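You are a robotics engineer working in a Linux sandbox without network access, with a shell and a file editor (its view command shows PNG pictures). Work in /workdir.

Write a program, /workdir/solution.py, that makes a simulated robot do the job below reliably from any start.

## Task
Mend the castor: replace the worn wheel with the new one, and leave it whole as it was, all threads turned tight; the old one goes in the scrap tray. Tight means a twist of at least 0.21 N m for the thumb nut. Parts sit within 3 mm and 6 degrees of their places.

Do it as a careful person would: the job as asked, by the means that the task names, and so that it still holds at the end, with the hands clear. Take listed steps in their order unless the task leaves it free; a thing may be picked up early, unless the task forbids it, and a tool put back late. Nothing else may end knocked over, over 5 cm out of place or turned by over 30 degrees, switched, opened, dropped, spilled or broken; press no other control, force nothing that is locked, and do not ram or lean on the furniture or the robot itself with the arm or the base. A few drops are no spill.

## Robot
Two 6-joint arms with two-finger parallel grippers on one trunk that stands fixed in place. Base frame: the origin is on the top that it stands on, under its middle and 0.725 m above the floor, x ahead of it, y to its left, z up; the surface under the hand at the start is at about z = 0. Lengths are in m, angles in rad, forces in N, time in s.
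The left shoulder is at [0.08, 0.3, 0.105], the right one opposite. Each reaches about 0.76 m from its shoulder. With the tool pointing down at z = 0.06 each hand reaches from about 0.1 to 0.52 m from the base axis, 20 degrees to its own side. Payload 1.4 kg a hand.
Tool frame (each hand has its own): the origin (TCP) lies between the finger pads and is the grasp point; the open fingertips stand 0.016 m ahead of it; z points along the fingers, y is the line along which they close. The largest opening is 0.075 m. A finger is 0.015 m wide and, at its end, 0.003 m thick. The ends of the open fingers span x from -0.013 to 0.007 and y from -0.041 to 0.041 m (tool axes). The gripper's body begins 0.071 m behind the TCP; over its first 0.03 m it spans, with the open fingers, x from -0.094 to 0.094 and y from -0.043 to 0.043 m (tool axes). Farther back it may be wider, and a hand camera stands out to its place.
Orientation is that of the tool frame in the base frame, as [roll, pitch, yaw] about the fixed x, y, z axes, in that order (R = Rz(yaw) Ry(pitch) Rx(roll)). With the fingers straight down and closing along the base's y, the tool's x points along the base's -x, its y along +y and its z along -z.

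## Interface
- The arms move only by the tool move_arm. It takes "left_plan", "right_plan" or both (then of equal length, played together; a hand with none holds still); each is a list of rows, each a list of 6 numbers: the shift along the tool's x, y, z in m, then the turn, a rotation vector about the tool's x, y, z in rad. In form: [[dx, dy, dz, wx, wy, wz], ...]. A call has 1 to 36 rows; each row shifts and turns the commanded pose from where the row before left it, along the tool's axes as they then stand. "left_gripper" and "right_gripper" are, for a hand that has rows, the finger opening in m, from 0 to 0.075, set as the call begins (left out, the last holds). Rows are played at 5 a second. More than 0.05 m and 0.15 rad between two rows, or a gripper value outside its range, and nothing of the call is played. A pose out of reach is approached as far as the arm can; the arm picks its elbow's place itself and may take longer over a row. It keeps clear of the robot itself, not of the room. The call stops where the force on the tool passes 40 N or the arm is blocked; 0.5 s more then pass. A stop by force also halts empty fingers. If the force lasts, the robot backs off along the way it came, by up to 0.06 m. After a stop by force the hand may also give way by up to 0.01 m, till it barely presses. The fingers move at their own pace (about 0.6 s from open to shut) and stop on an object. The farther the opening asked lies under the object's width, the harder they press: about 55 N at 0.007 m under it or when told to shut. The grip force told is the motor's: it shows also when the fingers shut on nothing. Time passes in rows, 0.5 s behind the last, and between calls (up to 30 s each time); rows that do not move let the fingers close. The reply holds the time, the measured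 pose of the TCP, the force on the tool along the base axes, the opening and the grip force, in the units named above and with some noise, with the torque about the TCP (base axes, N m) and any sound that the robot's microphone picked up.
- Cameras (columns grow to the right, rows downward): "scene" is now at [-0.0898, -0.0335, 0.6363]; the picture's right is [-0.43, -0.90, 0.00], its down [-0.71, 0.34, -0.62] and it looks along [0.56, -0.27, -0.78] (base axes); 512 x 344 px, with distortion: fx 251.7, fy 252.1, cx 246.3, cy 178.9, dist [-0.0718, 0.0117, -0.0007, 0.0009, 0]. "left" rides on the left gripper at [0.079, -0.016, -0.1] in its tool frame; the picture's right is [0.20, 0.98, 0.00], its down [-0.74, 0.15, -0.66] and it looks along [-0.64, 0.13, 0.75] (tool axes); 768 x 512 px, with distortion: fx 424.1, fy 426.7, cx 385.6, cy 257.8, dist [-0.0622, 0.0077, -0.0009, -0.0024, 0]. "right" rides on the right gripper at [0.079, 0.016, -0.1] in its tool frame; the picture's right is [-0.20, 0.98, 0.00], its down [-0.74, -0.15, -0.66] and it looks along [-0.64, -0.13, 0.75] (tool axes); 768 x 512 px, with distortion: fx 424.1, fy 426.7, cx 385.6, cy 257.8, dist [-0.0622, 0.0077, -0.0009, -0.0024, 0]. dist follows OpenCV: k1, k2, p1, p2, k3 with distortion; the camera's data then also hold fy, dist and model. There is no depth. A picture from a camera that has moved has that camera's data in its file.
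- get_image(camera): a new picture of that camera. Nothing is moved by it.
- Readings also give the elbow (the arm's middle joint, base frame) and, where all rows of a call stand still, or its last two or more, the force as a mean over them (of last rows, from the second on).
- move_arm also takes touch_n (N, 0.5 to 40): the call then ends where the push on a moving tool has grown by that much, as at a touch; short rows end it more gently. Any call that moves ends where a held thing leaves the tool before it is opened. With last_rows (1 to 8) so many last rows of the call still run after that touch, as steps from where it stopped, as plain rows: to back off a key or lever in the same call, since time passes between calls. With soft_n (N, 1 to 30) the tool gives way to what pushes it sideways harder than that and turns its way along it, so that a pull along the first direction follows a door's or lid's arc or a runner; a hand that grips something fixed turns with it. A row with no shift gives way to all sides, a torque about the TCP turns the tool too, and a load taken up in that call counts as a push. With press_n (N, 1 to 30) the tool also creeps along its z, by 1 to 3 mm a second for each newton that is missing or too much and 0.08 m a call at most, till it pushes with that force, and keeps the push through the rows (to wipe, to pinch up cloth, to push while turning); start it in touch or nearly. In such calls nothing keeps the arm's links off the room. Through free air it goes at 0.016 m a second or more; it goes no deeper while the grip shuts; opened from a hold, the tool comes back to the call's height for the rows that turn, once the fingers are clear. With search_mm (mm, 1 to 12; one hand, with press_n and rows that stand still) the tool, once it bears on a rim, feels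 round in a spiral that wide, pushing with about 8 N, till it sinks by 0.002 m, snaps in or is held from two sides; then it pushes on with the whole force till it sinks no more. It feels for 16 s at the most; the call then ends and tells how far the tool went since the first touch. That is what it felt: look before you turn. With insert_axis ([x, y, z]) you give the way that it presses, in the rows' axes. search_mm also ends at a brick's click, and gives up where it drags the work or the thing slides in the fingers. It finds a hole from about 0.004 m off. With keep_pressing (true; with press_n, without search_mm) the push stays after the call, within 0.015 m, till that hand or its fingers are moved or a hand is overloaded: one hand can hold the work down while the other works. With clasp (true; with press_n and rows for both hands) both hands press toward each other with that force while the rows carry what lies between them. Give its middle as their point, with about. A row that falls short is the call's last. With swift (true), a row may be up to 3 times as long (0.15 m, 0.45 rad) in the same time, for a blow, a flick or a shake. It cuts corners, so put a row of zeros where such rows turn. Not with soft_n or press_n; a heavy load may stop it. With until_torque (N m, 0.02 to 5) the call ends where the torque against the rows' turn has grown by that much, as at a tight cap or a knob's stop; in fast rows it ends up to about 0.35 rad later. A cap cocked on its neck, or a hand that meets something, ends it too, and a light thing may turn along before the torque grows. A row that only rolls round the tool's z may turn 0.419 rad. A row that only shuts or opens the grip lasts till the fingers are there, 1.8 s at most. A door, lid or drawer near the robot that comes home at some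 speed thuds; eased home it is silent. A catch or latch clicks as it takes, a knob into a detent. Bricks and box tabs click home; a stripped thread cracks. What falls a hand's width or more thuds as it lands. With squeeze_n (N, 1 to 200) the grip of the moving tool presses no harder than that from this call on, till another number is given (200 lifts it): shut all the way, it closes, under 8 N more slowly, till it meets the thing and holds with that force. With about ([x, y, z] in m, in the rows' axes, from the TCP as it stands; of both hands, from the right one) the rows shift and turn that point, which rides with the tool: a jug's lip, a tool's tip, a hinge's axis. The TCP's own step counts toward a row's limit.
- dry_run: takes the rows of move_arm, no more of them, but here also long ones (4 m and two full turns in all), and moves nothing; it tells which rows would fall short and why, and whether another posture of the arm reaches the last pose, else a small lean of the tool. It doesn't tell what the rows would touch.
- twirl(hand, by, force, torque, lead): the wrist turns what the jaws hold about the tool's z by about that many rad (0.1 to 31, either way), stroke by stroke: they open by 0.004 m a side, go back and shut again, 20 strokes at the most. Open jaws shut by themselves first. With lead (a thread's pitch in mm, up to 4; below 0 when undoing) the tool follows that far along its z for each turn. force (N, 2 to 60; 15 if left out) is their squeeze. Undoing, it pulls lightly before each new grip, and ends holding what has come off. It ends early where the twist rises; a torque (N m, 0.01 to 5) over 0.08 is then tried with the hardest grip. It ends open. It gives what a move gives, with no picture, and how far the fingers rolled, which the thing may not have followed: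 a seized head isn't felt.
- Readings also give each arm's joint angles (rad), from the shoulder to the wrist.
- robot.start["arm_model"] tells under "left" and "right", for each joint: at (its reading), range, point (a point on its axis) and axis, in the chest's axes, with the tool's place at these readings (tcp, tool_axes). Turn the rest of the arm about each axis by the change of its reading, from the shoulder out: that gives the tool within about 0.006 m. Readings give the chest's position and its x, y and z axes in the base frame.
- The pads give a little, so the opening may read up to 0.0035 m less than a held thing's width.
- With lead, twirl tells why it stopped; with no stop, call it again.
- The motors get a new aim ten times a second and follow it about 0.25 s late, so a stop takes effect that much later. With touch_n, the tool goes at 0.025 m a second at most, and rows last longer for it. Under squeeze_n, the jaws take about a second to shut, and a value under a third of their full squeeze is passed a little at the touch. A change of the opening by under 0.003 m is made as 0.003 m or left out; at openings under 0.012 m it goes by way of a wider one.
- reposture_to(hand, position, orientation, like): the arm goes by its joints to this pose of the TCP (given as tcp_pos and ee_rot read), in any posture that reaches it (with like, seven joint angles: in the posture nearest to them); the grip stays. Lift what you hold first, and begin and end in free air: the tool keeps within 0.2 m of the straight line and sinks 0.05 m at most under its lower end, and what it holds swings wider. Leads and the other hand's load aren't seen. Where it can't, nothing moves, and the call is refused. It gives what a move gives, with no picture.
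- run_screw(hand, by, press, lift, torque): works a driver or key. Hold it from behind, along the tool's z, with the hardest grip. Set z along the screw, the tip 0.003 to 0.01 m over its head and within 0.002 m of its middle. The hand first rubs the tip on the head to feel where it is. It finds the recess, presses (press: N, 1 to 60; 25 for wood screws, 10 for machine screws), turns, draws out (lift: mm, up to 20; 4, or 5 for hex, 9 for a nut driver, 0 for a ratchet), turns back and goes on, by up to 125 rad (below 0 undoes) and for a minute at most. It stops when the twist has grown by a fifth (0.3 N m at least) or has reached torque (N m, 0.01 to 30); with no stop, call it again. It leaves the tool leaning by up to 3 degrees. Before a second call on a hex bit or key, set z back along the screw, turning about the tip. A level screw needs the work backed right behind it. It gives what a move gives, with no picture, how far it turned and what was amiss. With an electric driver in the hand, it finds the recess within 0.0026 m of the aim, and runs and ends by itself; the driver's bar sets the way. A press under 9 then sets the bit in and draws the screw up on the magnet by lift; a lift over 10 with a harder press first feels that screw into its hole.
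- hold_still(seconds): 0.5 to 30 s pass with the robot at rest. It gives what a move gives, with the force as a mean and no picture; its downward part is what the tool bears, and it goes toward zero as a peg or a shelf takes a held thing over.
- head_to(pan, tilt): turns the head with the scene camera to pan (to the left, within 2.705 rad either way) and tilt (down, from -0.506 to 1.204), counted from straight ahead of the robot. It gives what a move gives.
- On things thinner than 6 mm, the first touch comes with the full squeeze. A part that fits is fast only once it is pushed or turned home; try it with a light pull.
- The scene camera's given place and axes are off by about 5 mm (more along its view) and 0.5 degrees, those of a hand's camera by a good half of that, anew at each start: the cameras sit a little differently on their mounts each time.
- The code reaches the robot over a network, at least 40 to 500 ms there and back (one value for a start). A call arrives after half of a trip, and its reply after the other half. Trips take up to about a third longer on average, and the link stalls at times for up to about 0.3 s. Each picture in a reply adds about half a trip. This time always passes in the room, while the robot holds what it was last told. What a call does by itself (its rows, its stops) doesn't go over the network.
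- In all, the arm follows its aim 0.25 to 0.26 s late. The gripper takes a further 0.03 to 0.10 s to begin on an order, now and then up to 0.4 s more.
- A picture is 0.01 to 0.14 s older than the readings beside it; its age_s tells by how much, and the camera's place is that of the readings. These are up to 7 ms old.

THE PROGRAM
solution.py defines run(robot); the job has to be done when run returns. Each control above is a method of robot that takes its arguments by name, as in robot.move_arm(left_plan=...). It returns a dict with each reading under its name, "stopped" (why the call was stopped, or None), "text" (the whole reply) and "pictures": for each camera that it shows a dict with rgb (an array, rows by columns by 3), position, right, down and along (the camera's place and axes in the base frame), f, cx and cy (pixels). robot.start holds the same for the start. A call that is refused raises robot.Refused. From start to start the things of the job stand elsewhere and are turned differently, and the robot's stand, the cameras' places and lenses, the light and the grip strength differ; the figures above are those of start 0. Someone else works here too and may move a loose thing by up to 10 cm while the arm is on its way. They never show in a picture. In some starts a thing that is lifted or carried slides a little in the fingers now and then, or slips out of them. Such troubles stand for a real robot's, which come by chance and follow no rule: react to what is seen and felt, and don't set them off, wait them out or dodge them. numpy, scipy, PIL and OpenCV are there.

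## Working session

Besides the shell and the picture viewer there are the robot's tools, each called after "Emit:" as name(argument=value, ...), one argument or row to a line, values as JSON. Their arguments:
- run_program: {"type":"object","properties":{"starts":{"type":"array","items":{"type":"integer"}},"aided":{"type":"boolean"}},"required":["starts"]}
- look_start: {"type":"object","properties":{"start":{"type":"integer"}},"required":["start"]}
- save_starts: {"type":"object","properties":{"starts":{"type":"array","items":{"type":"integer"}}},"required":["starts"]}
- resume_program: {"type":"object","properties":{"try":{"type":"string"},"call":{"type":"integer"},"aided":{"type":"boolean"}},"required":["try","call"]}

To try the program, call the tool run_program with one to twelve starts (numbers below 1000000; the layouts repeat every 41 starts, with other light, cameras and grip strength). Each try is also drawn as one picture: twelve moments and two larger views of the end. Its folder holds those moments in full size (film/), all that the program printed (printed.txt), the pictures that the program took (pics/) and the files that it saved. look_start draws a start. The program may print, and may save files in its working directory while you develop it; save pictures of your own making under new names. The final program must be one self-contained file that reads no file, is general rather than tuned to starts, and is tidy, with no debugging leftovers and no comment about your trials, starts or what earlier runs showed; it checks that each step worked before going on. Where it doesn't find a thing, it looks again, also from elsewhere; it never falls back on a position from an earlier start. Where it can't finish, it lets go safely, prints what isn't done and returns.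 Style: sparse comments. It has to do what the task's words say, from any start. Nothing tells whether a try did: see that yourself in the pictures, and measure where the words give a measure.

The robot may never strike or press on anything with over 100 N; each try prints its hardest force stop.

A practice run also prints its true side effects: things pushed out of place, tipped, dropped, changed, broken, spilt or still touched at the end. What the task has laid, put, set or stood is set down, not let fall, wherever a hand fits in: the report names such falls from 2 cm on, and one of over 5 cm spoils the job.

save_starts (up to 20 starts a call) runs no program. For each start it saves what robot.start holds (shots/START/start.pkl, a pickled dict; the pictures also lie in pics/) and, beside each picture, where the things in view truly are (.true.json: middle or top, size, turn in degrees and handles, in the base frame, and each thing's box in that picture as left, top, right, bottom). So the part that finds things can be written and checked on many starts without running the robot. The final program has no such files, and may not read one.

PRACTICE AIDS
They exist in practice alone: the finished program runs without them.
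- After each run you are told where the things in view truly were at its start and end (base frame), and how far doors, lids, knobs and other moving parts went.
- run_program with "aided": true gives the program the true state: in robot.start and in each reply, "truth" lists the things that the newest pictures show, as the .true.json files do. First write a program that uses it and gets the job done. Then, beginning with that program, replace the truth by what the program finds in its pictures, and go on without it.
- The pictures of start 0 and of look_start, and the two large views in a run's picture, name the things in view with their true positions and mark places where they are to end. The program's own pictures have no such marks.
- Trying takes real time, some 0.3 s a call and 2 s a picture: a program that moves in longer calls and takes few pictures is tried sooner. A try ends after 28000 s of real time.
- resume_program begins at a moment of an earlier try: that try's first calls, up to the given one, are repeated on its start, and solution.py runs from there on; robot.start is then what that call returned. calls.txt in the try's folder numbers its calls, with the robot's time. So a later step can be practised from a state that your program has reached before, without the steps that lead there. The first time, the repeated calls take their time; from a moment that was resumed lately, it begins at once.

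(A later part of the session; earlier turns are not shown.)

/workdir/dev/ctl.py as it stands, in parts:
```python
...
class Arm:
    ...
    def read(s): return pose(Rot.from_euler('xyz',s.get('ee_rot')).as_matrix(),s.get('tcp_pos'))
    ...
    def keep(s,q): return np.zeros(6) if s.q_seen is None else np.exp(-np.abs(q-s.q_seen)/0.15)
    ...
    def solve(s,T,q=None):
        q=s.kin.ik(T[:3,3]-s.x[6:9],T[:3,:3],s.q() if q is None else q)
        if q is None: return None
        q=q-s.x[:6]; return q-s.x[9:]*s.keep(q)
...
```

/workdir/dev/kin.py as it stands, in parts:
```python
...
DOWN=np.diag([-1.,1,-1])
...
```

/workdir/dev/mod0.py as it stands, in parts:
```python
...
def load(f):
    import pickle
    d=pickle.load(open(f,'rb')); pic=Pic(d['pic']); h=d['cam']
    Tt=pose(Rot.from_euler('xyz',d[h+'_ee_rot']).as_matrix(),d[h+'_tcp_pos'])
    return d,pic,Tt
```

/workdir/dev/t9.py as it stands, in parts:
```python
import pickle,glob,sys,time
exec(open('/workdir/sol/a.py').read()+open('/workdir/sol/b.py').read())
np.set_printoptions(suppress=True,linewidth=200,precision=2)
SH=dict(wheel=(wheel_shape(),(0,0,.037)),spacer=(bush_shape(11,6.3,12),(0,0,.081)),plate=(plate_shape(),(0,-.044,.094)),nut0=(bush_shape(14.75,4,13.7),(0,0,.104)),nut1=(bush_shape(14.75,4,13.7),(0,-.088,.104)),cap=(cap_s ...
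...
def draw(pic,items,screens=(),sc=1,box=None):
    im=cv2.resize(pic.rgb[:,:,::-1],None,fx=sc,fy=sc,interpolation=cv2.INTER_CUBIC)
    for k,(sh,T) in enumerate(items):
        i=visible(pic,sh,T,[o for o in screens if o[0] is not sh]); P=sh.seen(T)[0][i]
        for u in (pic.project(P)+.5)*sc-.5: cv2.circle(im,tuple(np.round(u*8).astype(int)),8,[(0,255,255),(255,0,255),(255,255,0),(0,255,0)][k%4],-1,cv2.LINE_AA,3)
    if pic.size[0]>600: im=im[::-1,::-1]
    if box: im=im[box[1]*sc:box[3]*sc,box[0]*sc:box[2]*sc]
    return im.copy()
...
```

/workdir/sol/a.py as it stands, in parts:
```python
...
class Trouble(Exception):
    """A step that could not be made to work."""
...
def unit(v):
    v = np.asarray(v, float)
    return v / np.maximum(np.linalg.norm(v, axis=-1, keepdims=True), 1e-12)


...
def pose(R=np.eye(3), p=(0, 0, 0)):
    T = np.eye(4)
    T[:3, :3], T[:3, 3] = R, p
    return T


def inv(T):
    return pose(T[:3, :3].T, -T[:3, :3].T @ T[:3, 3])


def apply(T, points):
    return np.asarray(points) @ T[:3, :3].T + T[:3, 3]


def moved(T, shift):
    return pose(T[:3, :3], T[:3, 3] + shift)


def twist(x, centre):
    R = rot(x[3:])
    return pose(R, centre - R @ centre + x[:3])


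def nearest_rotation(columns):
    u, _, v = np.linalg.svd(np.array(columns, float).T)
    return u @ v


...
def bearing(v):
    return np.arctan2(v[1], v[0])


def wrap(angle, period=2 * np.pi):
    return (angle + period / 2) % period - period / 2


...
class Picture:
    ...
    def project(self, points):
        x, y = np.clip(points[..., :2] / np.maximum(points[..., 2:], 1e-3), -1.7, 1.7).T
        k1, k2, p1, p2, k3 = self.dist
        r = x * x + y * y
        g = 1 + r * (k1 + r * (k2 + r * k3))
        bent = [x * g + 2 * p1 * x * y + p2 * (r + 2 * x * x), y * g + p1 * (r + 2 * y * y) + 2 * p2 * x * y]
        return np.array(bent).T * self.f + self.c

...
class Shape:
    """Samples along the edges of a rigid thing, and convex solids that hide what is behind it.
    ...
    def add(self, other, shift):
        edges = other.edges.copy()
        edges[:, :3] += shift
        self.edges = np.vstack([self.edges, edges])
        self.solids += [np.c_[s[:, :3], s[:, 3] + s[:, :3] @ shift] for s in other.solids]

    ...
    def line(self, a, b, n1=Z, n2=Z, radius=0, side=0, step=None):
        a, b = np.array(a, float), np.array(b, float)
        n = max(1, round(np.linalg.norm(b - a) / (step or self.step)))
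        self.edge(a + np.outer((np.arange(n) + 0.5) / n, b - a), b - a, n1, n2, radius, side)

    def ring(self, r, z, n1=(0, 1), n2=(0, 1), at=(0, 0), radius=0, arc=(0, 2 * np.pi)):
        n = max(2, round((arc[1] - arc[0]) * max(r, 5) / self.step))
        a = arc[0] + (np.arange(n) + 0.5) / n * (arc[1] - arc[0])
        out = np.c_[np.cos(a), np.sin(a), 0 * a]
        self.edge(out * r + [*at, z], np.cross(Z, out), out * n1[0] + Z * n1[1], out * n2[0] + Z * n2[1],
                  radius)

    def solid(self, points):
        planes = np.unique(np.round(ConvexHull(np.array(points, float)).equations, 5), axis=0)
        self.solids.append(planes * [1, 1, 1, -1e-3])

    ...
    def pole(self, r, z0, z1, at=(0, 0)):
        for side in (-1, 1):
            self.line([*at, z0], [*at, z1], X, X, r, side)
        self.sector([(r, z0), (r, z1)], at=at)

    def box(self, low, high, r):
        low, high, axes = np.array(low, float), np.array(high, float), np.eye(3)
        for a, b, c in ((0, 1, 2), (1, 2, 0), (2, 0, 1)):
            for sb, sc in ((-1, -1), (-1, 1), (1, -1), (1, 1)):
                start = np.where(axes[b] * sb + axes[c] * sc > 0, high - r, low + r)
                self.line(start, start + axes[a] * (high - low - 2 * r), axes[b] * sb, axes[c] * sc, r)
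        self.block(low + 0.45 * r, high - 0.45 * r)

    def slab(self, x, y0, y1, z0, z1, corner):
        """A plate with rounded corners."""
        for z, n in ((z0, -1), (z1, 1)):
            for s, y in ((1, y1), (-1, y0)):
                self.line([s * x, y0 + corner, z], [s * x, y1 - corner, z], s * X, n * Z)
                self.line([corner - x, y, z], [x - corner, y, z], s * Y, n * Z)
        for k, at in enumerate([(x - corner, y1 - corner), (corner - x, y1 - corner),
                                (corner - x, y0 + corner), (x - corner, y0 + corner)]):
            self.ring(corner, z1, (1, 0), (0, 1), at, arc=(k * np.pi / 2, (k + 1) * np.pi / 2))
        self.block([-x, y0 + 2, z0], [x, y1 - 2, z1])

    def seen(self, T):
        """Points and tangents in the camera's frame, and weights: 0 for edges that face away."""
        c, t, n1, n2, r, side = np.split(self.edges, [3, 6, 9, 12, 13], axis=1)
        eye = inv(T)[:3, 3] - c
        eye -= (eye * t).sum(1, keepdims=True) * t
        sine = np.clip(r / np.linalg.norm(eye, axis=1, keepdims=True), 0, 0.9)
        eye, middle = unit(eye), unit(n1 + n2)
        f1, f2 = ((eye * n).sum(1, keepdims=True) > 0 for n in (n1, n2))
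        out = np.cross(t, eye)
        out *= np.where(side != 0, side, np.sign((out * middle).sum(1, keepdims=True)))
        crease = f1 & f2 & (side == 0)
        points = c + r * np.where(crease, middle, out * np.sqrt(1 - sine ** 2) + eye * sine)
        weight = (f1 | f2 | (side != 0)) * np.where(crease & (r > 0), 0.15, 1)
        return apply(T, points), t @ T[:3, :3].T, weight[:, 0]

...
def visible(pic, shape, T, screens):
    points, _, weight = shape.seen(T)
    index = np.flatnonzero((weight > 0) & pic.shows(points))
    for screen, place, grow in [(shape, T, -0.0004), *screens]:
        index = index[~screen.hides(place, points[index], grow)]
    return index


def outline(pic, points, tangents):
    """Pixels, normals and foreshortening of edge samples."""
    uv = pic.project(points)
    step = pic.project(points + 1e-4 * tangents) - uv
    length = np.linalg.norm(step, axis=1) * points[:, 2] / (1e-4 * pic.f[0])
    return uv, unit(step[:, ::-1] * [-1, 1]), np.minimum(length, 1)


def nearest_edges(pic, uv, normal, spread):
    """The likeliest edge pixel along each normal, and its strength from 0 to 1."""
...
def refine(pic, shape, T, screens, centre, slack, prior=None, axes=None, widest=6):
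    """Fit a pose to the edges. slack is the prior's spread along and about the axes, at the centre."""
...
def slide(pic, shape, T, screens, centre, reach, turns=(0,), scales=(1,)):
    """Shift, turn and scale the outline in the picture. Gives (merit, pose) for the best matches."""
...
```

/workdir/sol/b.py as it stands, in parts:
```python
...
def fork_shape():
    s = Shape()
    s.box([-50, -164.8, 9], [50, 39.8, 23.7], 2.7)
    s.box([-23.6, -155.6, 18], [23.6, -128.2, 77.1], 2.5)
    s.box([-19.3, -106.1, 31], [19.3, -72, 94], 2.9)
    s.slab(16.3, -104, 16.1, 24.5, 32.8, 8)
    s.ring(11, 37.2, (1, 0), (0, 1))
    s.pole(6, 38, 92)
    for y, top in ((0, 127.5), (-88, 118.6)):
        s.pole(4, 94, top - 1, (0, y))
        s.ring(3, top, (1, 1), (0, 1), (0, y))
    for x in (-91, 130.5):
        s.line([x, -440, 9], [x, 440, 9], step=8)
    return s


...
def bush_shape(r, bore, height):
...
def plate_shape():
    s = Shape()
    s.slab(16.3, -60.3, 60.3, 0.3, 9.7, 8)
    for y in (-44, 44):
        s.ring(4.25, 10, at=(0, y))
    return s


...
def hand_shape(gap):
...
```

View /workdir/pics/m.png

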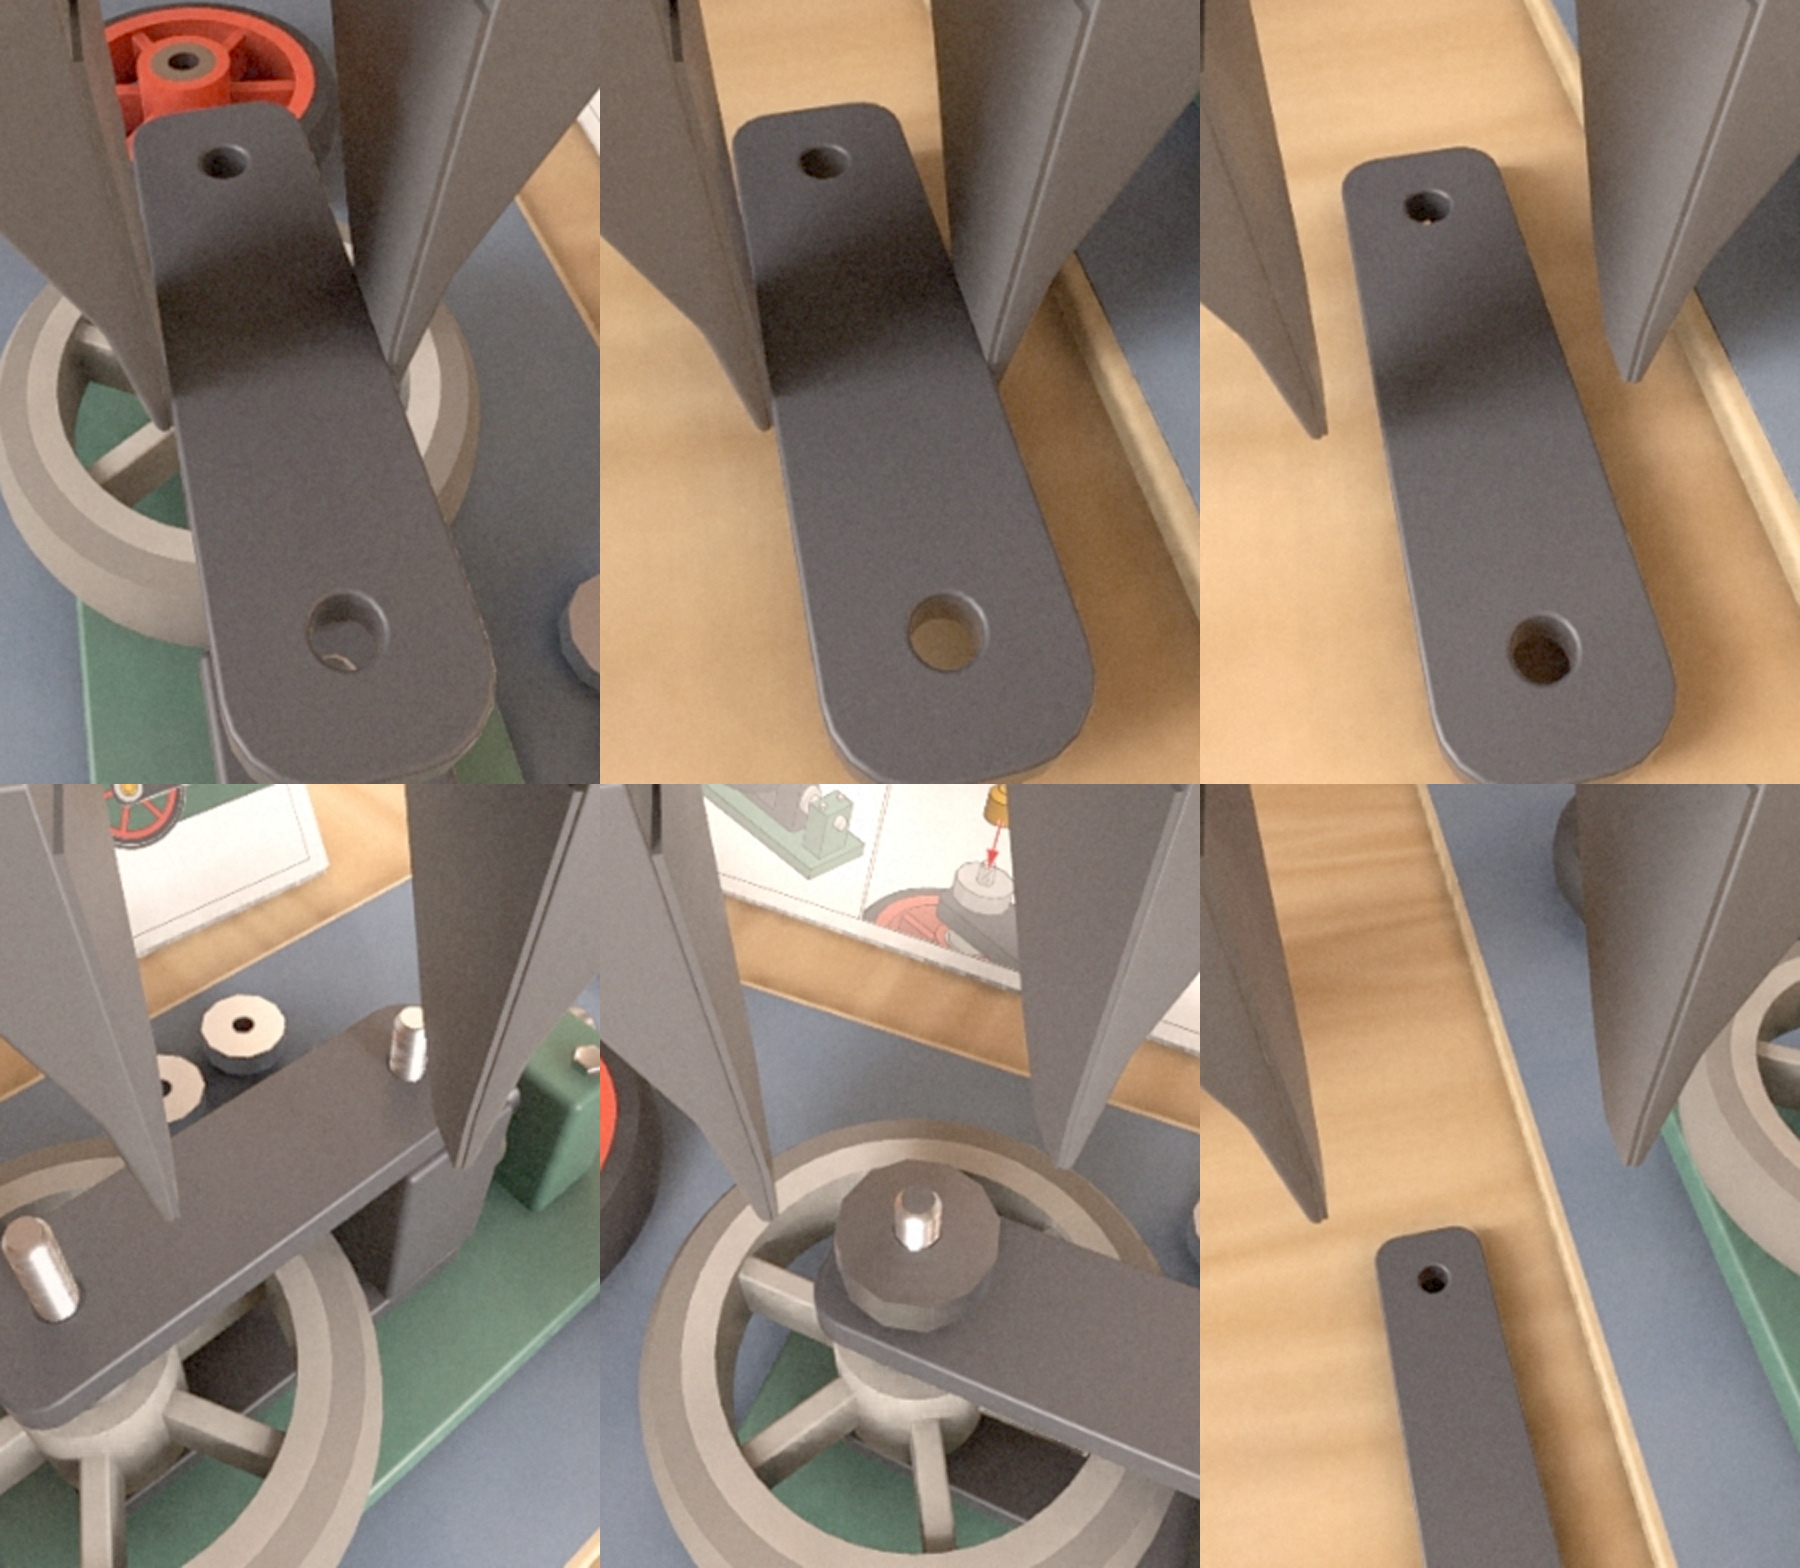

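```bash
cd /workdir; python3 - <<'E'
import re
s=open('sol/a.py').read()
old=s[s.index("    def slab("):s.index("    def seen(")]
new='''    def slab(self, x, y0, y1, z0, z1, corner, r):
        """A plate with round corners and edges."""
        centres = [(x - corner, y1 - corner), (corner - x, y1 - corner),
                   (corner - x, y0 + corner), (x - corner, y0 + corner)]
        for z, n in ((z0 + r, -1), (z1 - r, 1)):
            for k, out in enumerate((X, Y, -X, -Y)):
                a, b = (np.r_[c, z] + out * (corner - r) for c in (centres[k - 1], centres[k]))
                self.line(a, b, out, n * Z, r)
                self.ring(corner - r, z, (1, 0), (0, n), centres[k], r, (k * np.pi / 2, (k + 1) * np.pi / 2))
        self.solid([(cx + (corner - r / 2) * dx, cy + (corner - r / 2) * dy, z) for cx, cy in centres
                    for dx, dy in ((1, 0), (0, 1), (-1, 0), (0, -1)) for z in (z0 + r / 2, z1 - r / 2)])

'''
open('sol/a.py','w').write(s.replace(old,new))
s=open('sol/b.py').read()
s=s.replace("s.slab(16.3, -104, 16.1, 24.5, 32.8, 8)","s.slab(17, -105, 17, 24, 33.5, 10, 1)").replace("s.slab(16.3, -60.3, 60.3, 0.3, 9.7, 8)","s.slab(17, -61, 61, 0, 10, 10, 1)")
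open('sol/b.py','w').write(s)
E
cat > dev/t10.py <<'E'
exec(open('/workdir/dev/t9.py').read().split("if __name__")[0])
def bundle(views,build,par,free,stages=(3,3,2,2,1.5,1.2,1,1),psig=2.):
    par=dict(par); p0=dict(par); nf=len(free)
    for sg in stages:
        cache={}; data=[]
        for pic,T,scr,key in views:
            if key not in cache:
                S=build(par,key); L=[]
                for k in free:
                    for h in(.02,-.02):
                        s=build({**par,k:par[k]+h},key)
                        if len(s.edges)==len(S.edges): break
                    L.append((s,h))
                cache[key]=S,L
            S,Sd=cache[key]; i=visible(pic,S,T,scr); P,t,w=(a[i] for a in S.seen(T)); uv,n,L=outline(pic,P,t)
            goal,st=nearest_edges(pic,uv,n,sg); off=((goal-uv)*n).sum(1); c=P.mean(0)
            g=np.stack([((pic.project(P+1e-6*e)-uv)*n).sum(1) for e in np.eye(3)],1)/1e-6; J=np.hstack([g,np.cross(P-c,g)])
            Jp=np.stack([((pic.project(s.seen(T)[0][i])-uv)*n).sum(1)/h for s,h in Sd],1); Jp[np.abs(Jp)>30]=0
            data.append((J,Jp,off,w*L*st,c))
        xp=np.zeros(nf); xs=[np.zeros(6) for v in views]
        for it in range(5):
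            H=np.eye(nf)/psig**2; b=np.array([p0[k]-par[k] for k in free])/psig**2; keep=[]
            for (J,Jp,off,w,c),x in zip(data,xs):
                r=off-J@x-Jp@xp; ww=w/(1+(r/(0.6*sg))**2)**2/sg**2
                A=J.T@(J*ww[:,None])+np.diag([1/.02**2]*3+[1/.1**2]*3); B=J.T@(Jp*ww[:,None]); g=J.T@(ww*off); Ai=np.linalg.inv(A)
                H+=Jp.T@(Jp*ww[:,None])-B.T@Ai@B; b+=Jp.T@(ww*off)-B.T@Ai@g; keep.append((Ai,B,g))
            xp=np.linalg.solve(H,b); xs=[Ai@(g-B@xp) for Ai,B,g in keep]
        for k,x in zip(free,xp): par[k]+=x
        for v,x,dd in zip(views,xs,data): v[1]=twist(x,dd[4])@v[1]
    print(', '.join('%s=%.2f(%.2f)'%(k,par[k],s) for k,s in zip(free,np.sqrt(np.diag(np.linalg.inv(H))))))
    return par
def plate(p):
    s=Shape(); s.slab(p['x'],-p['y'],p['y'],p['z0'],p['z1'],p['c'],p['r'])
    for y in(-44,44): s.ring(p['h'],p['hz'],at=(0,y))
    return s
def build(p,key):
    if key=='plate': return plate(p)
    s=Shape(); s.box([-p['bx'],p['by0'],9],[p['bx'],p['by1'],p['bz']],p['br']); s.box([-p['gx'],p['gy0'],18],[p['gx'],p['gy1'],p['gz']],2.5)
    s.box([-p['kx'],p['ky0'],p['kz0']],[p['kx'],p['ky1'],p['kz']],p['kr']); s.slab(p['lx'],-105,p['ly'],p['lz0'],p['lz1'],10,1); s.ring(11,37.2,(1,0),(0,1)); s.pole(6,38,92)
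    for y,top in((0,p['t0']),(-88,p['t1'])): s.pole(4,94,117 if y else 126,(0,y)); s.ring(p['tr'],top,(1,1),(0,1),(0,y))
    for x in(p['d0'],p['d1']): s.line([x,-440,9],[x,440,9],step=8)
    for k in key:
        s.add(plate(p) if k=='plate' else bush_shape(p['nr'],p['ni'],p['nz']) if 'nut' in k else SH[k][0],np.array(SH[k][1]))
    return s
if __name__=='__main__':
    par=dict(x=17,y=61,z0=0,z1=10,c=10,r=1,h=4.5,hz=10,bx=50,by0=-164.8,by1=39.8,bz=23.7,br=2.7,gx=23.6,gy0=-155.6,gy1=-128.2,gz=77.1,kx=19.3,ky0=-106.1,ky1=-72,kz0=31,kz=94,kr=2.9,lx=17,ly=17,lz0=24,lz1=33.5,t0=127.5,t1=118.6,tr=3,d0=-91,d1=130.5,nr=14.75,ni=4,nz=14)
    V=[]
    for f in sorted(glob.glob('runs/006_start0/p*.pkl'))[::4]+['runs/008_start0/p%d.pkl'%k for k in(203,204,205,206,207,210,213,214,215)]+['runs/011_start0/p%d.pkl'%k for k in(300,302,310,311,313,323,324,325,326,328,336,337,338,340,341,342)]:
        d=pickle.load(open(f,'rb')); V.append([Picture(d['pic']),d['T'],[(hand_shape(d[d['cam']+'_finger_gap']),d['M'],.002)],frozenset(d['parts'])])
    d=pickle.load(open('runs/011_start0/p303.pkl','rb')); T0=d['T']@pose(p=SH['plate'][1])
    for k in(306,307,308):
        d=pickle.load(open('runs/011_start0/p%d.pkl'%k,'rb')); pic=Picture(d['pic']); scr=[(hand_shape(d[d['cam']+'_finger_gap']),d['M'],.0005)]
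        T=T0 if k<308 else moved(T0,d['M'][:3,2]*.015)
        F=max((refine(pic,plate(par),T1,scr,(0,0,0),[.005]*3+[.05]*3) for _,T1 in slide(pic,plate(par),T,scr,(0,0,0),20,scales=(.95,1,1.05))),key=lambda f:f.hits); print(k,F.score)
        V+=[[pic,F.pose,scr,'plate']]*1
    par=bundle(V,build,par,list(par))
    cv2.imwrite('pics/m.png',np.hstack([draw(v[0],[(build(par,v[3]),v[1])],v[2],2,(220,120,560,512)) for v in(V[-2],V[-1],V[12])]))
E
python3 dev/t10.py
```

```text
306 0.6937874131350872
307 0.7467056632753555
308 0.7380687614424771
x=17.13(0.04), y=61.10(0.07), z0=-1.24(0.11), z1=10.32(0.09), c=8.98(0.20), r=2.44(0.18), h=4.13(0.04), hz=9.23(0.12), bx=50.13(0.05), by0=-164.85(0.13), by1=39.37(0.10), bz=23.71(0.15), br=2.91(0.24), gx=23.68(0.06), gy0=-155.70(0.08), gy1=-128.23(0.07), gz=76.96(0.11), kx=19.24(0.07), ky0=-106.05(0.06), ky1=-72.10(0.05), kz0=31.30(0.16), kz=93.59(0.12), kr=2.30(0.24), lx=17.93(0.06), ly=17.10(0.11), lz0=30.50(0.18), lz1=32.26(0.14), t0=127.57(0.07), t1=118.63(0.06), tr=2.95(0.02), d0=-91.05(0.04), d1=130.53(0.06), nr=14.69(0.02), ni=4.28(0.04), nz=13.56(0.05)
```

View /workdir/pics/m.png

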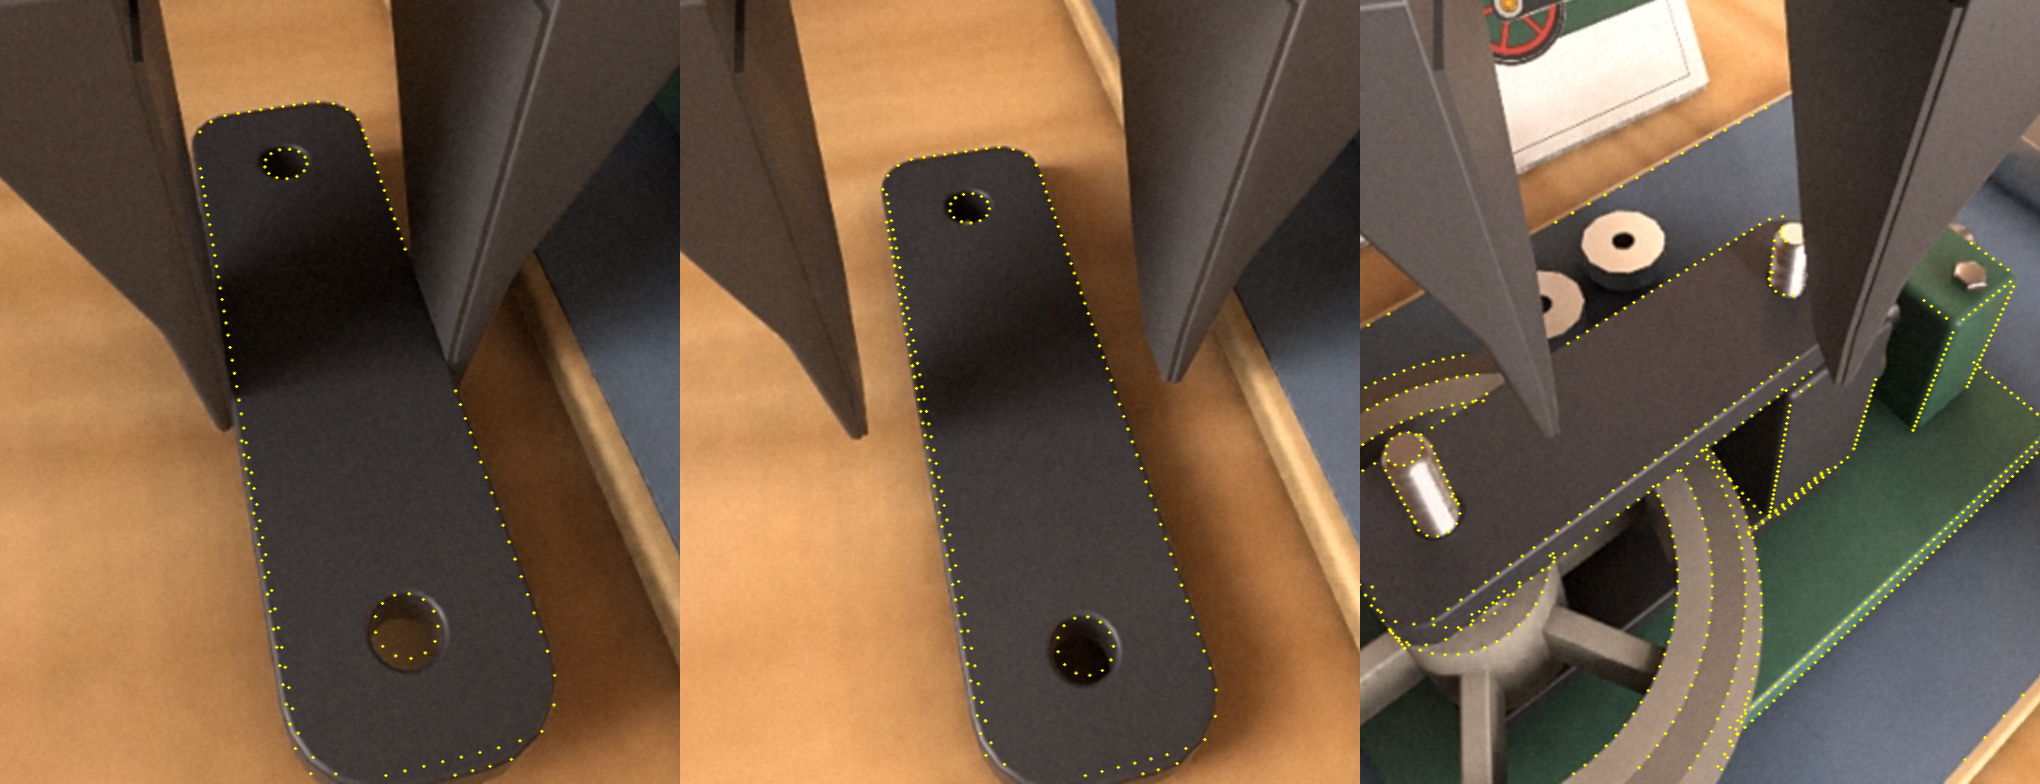

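```bash
cd /workdir; python3 - <<'E'
s=open('sol/b.py').read()
s=s.replace("s.slab(17, -105, 17, 24, 33.5, 10, 1)","s.slab(17.3, -105, 17, 24, 32.6, 10, 1)").replace("s.slab(17, -61, 61, 0, 10, 10, 1)","s.slab(17, -61, 61, 0, 10, 9.5, 1)").replace("s.ring(4.25, 10, at=(0, y))","s.ring(4.3, 9.6, at=(0, y))")
s=s.replace("s.box([-50, -164.8, 9], [50, 39.8, 23.7], 2.7)","s.box([-50.1, -164.8, 9], [50.1, 39.5, 23.7], 2.8)").replace("s.box([-19.3, -106.1, 31], [19.3, -72, 94], 2.9)","s.box([-19.2, -106.1, 31.3], [19.2, -72.1, 93.7], 2.4)")
open('sol/b.py','w').write(s)
E
cat > sol/c.py <<'E'
# ---------------------------------------------------------------- the arms

def heading_of(T):
    """Where a downward tool faces: away from its camera."""
    return bearing(T[:3, 1]) - np.pi / 2


def carrying(offset, point, heading):
    """The tool pose that has a part, held at this offset, stand upright at a point."""
    T = inv(offset)
    return pose(rot(Z * (heading - heading_of(T))), point) @ T


class Arm:
    """Kinematics, a running estimate of the readings' errors, and moves to true poses."""
    JOINTS = [0, 1, 3, 4, 5, 6]
    PLAY = np.array([0.2, 0.1, 0.1, 0.15, 0.2, 0.25]) * DEG

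    def __init__(self, job, name):
        self.job, self.name = job, name
        model, chest = job.now['arm_model'][name], np.array(job.now['chest position'])
        self.rest, self.limits = np.array(model['at'])[self.JOINTS], np.array(model['range'])[self.JOINTS]
        self.pivots = np.array(model['point'])[self.JOINTS] + chest
        self.axes = unit(np.array(model['axis'])[self.JOINTS])
        self.home = pose(nearest_rotation(model['tool_axes']), model['tcp'] + chest)
        # joint offsets, shift of the base, and joint play that holds only near where it was seen
        self.error = np.zeros(15)
        self.cov = np.diag(np.r_[np.array([2, 0.7, 0.7, 3, 3, 4]) * DEG, [0.012] * 3, self.PLAY] ** 2)
        self.seen_at = None
        self.mount = None
        self.load = None
        self.aim = self.reading()

    def forward(self, q):
        T, axes, pivots = np.eye(4), [], []
        for axis, pivot, angle in zip(self.axes, self.pivots, q - self.rest):
            axes.append(T[:3, :3] @ axis)
            pivots.append(apply(T, pivot))
            T = T @ twist(np.r_[0, 0, 0, axis * angle], pivot)
        T = T @ self.home
        return T, np.hstack([np.cross(axes, T[:3, 3] - pivots), axes]).T

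    def inverse(self, goal, q):
        for _ in range(30):
            T, J = self.forward(q)
            miss = np.r_[goal[:3, 3] - T[:3, 3], log(goal[:3, :3] @ T[:3, :3].T)]
            if np.abs(miss).max() < 2e-5:
                return q
            step = np.linalg.solve(J.T @ J + 1e-5 * np.eye(6), J.T @ miss)
            q = q + step * min(1, 0.4 / np.abs(step).max())
        return None

    def sense(self, what):
        return np.array(self.job.now[f'{self.name}_{what}'])

    def reading(self):
        return pose(Rotation.from_euler('xyz', self.sense('ee_rot')).as_matrix(), self.sense('tcp_pos'))

    def joints(self):
        told = self.sense('joint angles')[self.JOINTS]
        q = self.inverse(self.reading(), told)
        return told if q is None else q

    def play_kept(self, q):
        return np.zeros(6) if self.seen_at is None else np.exp(-np.abs(q - self.seen_at) / 0.15)

    def at(self):
        """Where the tool truly is."""
        q = self.joints()
        return moved(self.forward(q + self.error[:6] + self.error[9:] * self.play_kept(q))[0], self.error[6:9])

    def solve(self, goal):
        """The joint readings at which the tool truly has this pose."""
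        q = self.rest.copy()
        q[0], q[5] = self.azimuth(goal[:3, 3]), wrap(self.azimuth(goal[:3, 3]) - heading_of(goal))
        q = self.inverse(moved(goal, -self.error[6:9]), q)
        if q is None:
            return None
        q = q - self.error[:6]
        return q - self.error[9:] * self.play_kept(q)

    def learn(self, seen, noise):
        q = self.joints()
        kept = self.play_kept(q)
        fade = np.r_[np.ones(9), kept]
        before = self.error = self.error * fade
        drift = np.r_[[0] * 6, [1e-8] * 3, self.PLAY ** 2 * (1.25 - kept ** 2)]
        self.cov = self.cov * np.outer(fade, fade) + np.diag(drift)
        self.seen_at = q
        for _ in range(2):
            T, J = self.forward(q + self.error[:6] + self.error[9:])
            H = np.hstack([J, np.eye(6)[:, :3], J])
            miss = np.r_[seen[:3, 3] - T[:3, 3] - self.error[6:9], log(seen[:3, :3] @ T[:3, :3].T)]
            gain = self.cov @ H.T @ np.linalg.inv(H @ self.cov @ H.T + noise)
            self.error = before + gain @ (miss + H @ (self.error - before))
        self.cov = self.cov - gain @ H @ self.cov

    def azimuth(self, point):
        return bearing(point - self.pivots[0])

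    def reaches(self, *goals, margin=0.03):
        for goal in goals:
            q = self.solve(goal)
            if q is None or np.minimum(q - self.limits[:, 0], self.limits[:, 1] - q).min() < margin:
                return False
        return True

    def leaning(self, goal):
        """This pose, leaned outward as far as the wrist needs."""
        across = rot(Z * self.azimuth(goal[:3, 3])) @ Y
        for lean in np.arange(0, 60, 2) * DEG:
            T = pose(rot(-lean * across) @ goal[:3, :3], goal[:3, 3])
            if self.reaches(T):
                return T
        raise Trouble(f'the {self.name} arm cannot reach {np.round(goal[:3, 3], 2)}')

    def play(self, rows, gap=None, **options):
        """Gives why the rows were not played to their end, or None."""
        if gap is not None:
            options[self.name + '_gripper'] = float(gap)
        for first in range(0, len(rows), 36):
            some = rows[first:first + 36]
            reply = self.job.now = self.job.robot.move_arm(**{self.name + '_plan': some}, **options)
            stop = reply['stopped'] or next((key for key in reply if 'reach' in key), None)
            for row in some:
                self.aim = self.aim @ pose(rot(row[3:]), row[:3])
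            if stop or 'press_n' in options:
                self.aim = self.reading()
            if stop:
                return stop
        return None

    def rows_through(self, path):
        rows, T = [], self.aim
        for goal in path:
            step = inv(T) @ goal
            rows.append([*np.round(step[:3, 3], 4).tolist(), *np.round(log(step[:3, :3]), 3).tolist()])
            T = T @ pose(rot(rows[-1][3:]), rows[-1][:3])
        return rows

    def go(self, *goals, step=0.04, turn=0.14, trim=False, **options):
        """Move through true poses. With trim, the present lag behind the aim is made up for."""
        q = self.inverse(self.aim, self.joints())
        q = self.joints() if q is None else q
        lag = q - self.joints() if trim else 0
        path = [self.aim]
        for goal in goals:
            end = self.solve(goal)
            if end is None:
                raise Trouble(f'the {self.name} arm cannot reach {np.round(goal[:3, 3], 2)}')
            count, excess = 1, 2
            while excess > 1:
                leg = [self.forward(q + (end + lag - q) * (k + 1) / count)[0] for k in range(count)]
                hops = [inv(a) @ b for a, b in zip(path[-1:] + leg, leg)]
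                excess = max(max(np.linalg.norm(h[:3, 3]) / step, np.linalg.norm(log(h[:3, :3])) / turn)
                             for h in hops)
                count = max(count + 1, int(count * excess))
            path, q = path + leg, end + lag
        return self.play(self.rows_through(path[1:]), **options)

    def grip(self, gap, **options):
        return self.play([STILL], gap, **options)


E
cat > /tmp/k.py <<'E'
import pickle,time
exec(''.join(open('/workdir/sol/%s.py'%k).read() for k in 'abc'))
np.set_printoptions(suppress=True,linewidth=200,precision=3)
class J: pass
j=J(); j.now=pickle.load(open('/workdir/shots/0/start.pkl','rb'))
for h in('left','right'):
    a=Arm(j,h); print(a.rest,a.axes,a.limits,a.pivots)
    for yaw in(-100,-50,0,50,100):
        p=np.array([.3,-.05,.12]); T=pose(rot(Z*(a.azimuth(p)+yaw*DEG))@DOWN,p); t=time.time(); q=a.solve(T); print(yaw,q,'%.1f ms'%((time.time()-t)*1e3),heading_of(T)-a.azimuth(p))
print(j.now['text'][:1500])
E
python3 /tmp/k.py
```

```text
[0.004 0.435 1.266 1.444 1.566 0.01 ] [[ 0.     0.    -1.   ]
 [ 0.004  1.     0.   ]
 [ 0.004  1.     0.   ]
 [ 0.004  1.     0.   ]
 [ 1.    -0.004 -0.003]
 [ 0.003  0.005  1.   ]] [[-2.583  3.019]
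 [-1.536  2.059]
 [ 0.035  3.054]
 [-1.536  1.536]
 [ 0.035  3.107]
 [-2.059  2.059]] [[0.06  0.3   0.064]
 [0.08  0.3   0.105]
 [0.191 0.299 0.345]
 [0.442 0.298 0.372]
 [0.481 0.298 0.298]
 [0.442 0.298 0.263]]
-100 [1.073 0.603 1.058 1.481 1.571 4.641] 5.0 ms -1.7453292519943298
-50 [1.044 0.822 0.686 1.634 1.571 5.485] 5.6 ms -0.8726646259971644
0 [ 0.97   1.022  0.304  1.816  1.571 -0.   ] 4.8 ms 0.0
50 [0.895 0.821 0.687 1.634 1.571 0.798] 3.8 ms 0.8726646259971649
100 [0.866 0.603 1.058 1.481 1.571 1.642] 4.1 ms 1.7453292519943298
[ 0.005  0.433  1.271  1.433  1.564 -0.004] [[ 0.     0.     1.   ]
 [-0.004  1.     0.   ]
 [-0.004  1.     0.   ]
 [-0.004  1.     0.   ]
 [-1.    -0.004 -0.004]
 [ 0.004  0.007 -1.   ]] [[-2.583  3.019]
 [-1.536  2.059]
 [ 0.035  3.054]
 [-1.536  1.536]
 [ 0.035  3.107]
 [-2.059  2.059]] [[ 0.06  -0.3    0.064]
 [ 0.08  -0.3    0.105]
 [ 0.191 -0.299  0.345]
 [ 0.442 -0.298  0.372]
 [ 0.481 -0.298  0.298]
 [ 0.442 -0.298  0.262]]
-100 [0.678 0.267 1.542 1.333 1.571 1.618] 1.4 ms -1.7453292519943295
-50 [0.716 0.407 1.353 1.381 1.571 0.783] 1.0 ms -0.8726646259971647
0 [0.806 0.468 1.265 1.408 1.571 0.   ] 1.0 ms 0.0
50 [ 0.895  0.407  1.354  1.381  1.571 -0.783] 1.0 ms -5.410520681182422
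100 [ 0.933  0.266  1.543  1.332  1.571 -1.618] 1.3 ms -4.537856055185257
clock: 0.0
left_tcp_pos: [0.3973, 0.2973, 0.132]
left_ee_rot: [-3.137, -0.003, -3.136]
left_wrist_force: [-0.5, -0.6, -0.6]
left_ft_torque: [-0.01, -0.01, 0.0]
left_finger_gap: 0.075
left_grasp_force: 0.0
left_joint angles: [0.003, 0.435, 0.0, 1.265, 1.443, 1.566, 0.01]
left_elbow: [0.1909, 0.299, 0.344]
right_tcp_pos: [0.3985, -0.2976, 0.1311]
right_ee_rot: [3.135, 0.004, -3.133]
right_wrist_force: [-0.9, 0.0, -0.2]
right_ft_torque: [0.01, -0.01, -0.01]
right_finger_gap: 0.075
right_grasp_force: 0.1
right_joint angles: [0.005, 0.433, 0.0, 1.271, 1.433, 1.564, -0.005]
right_elbow: [0.1909, -0.2992, 0.3451]
chest position: [-0.0001, 0.0, 0.1051]
chest axes: [[1.0, 0.0, 0.0], [0.0, 1.0, 0.0], [0.0, 0.0, 1.0]]
head pan, tilt: [-0.445, 0.899]
```

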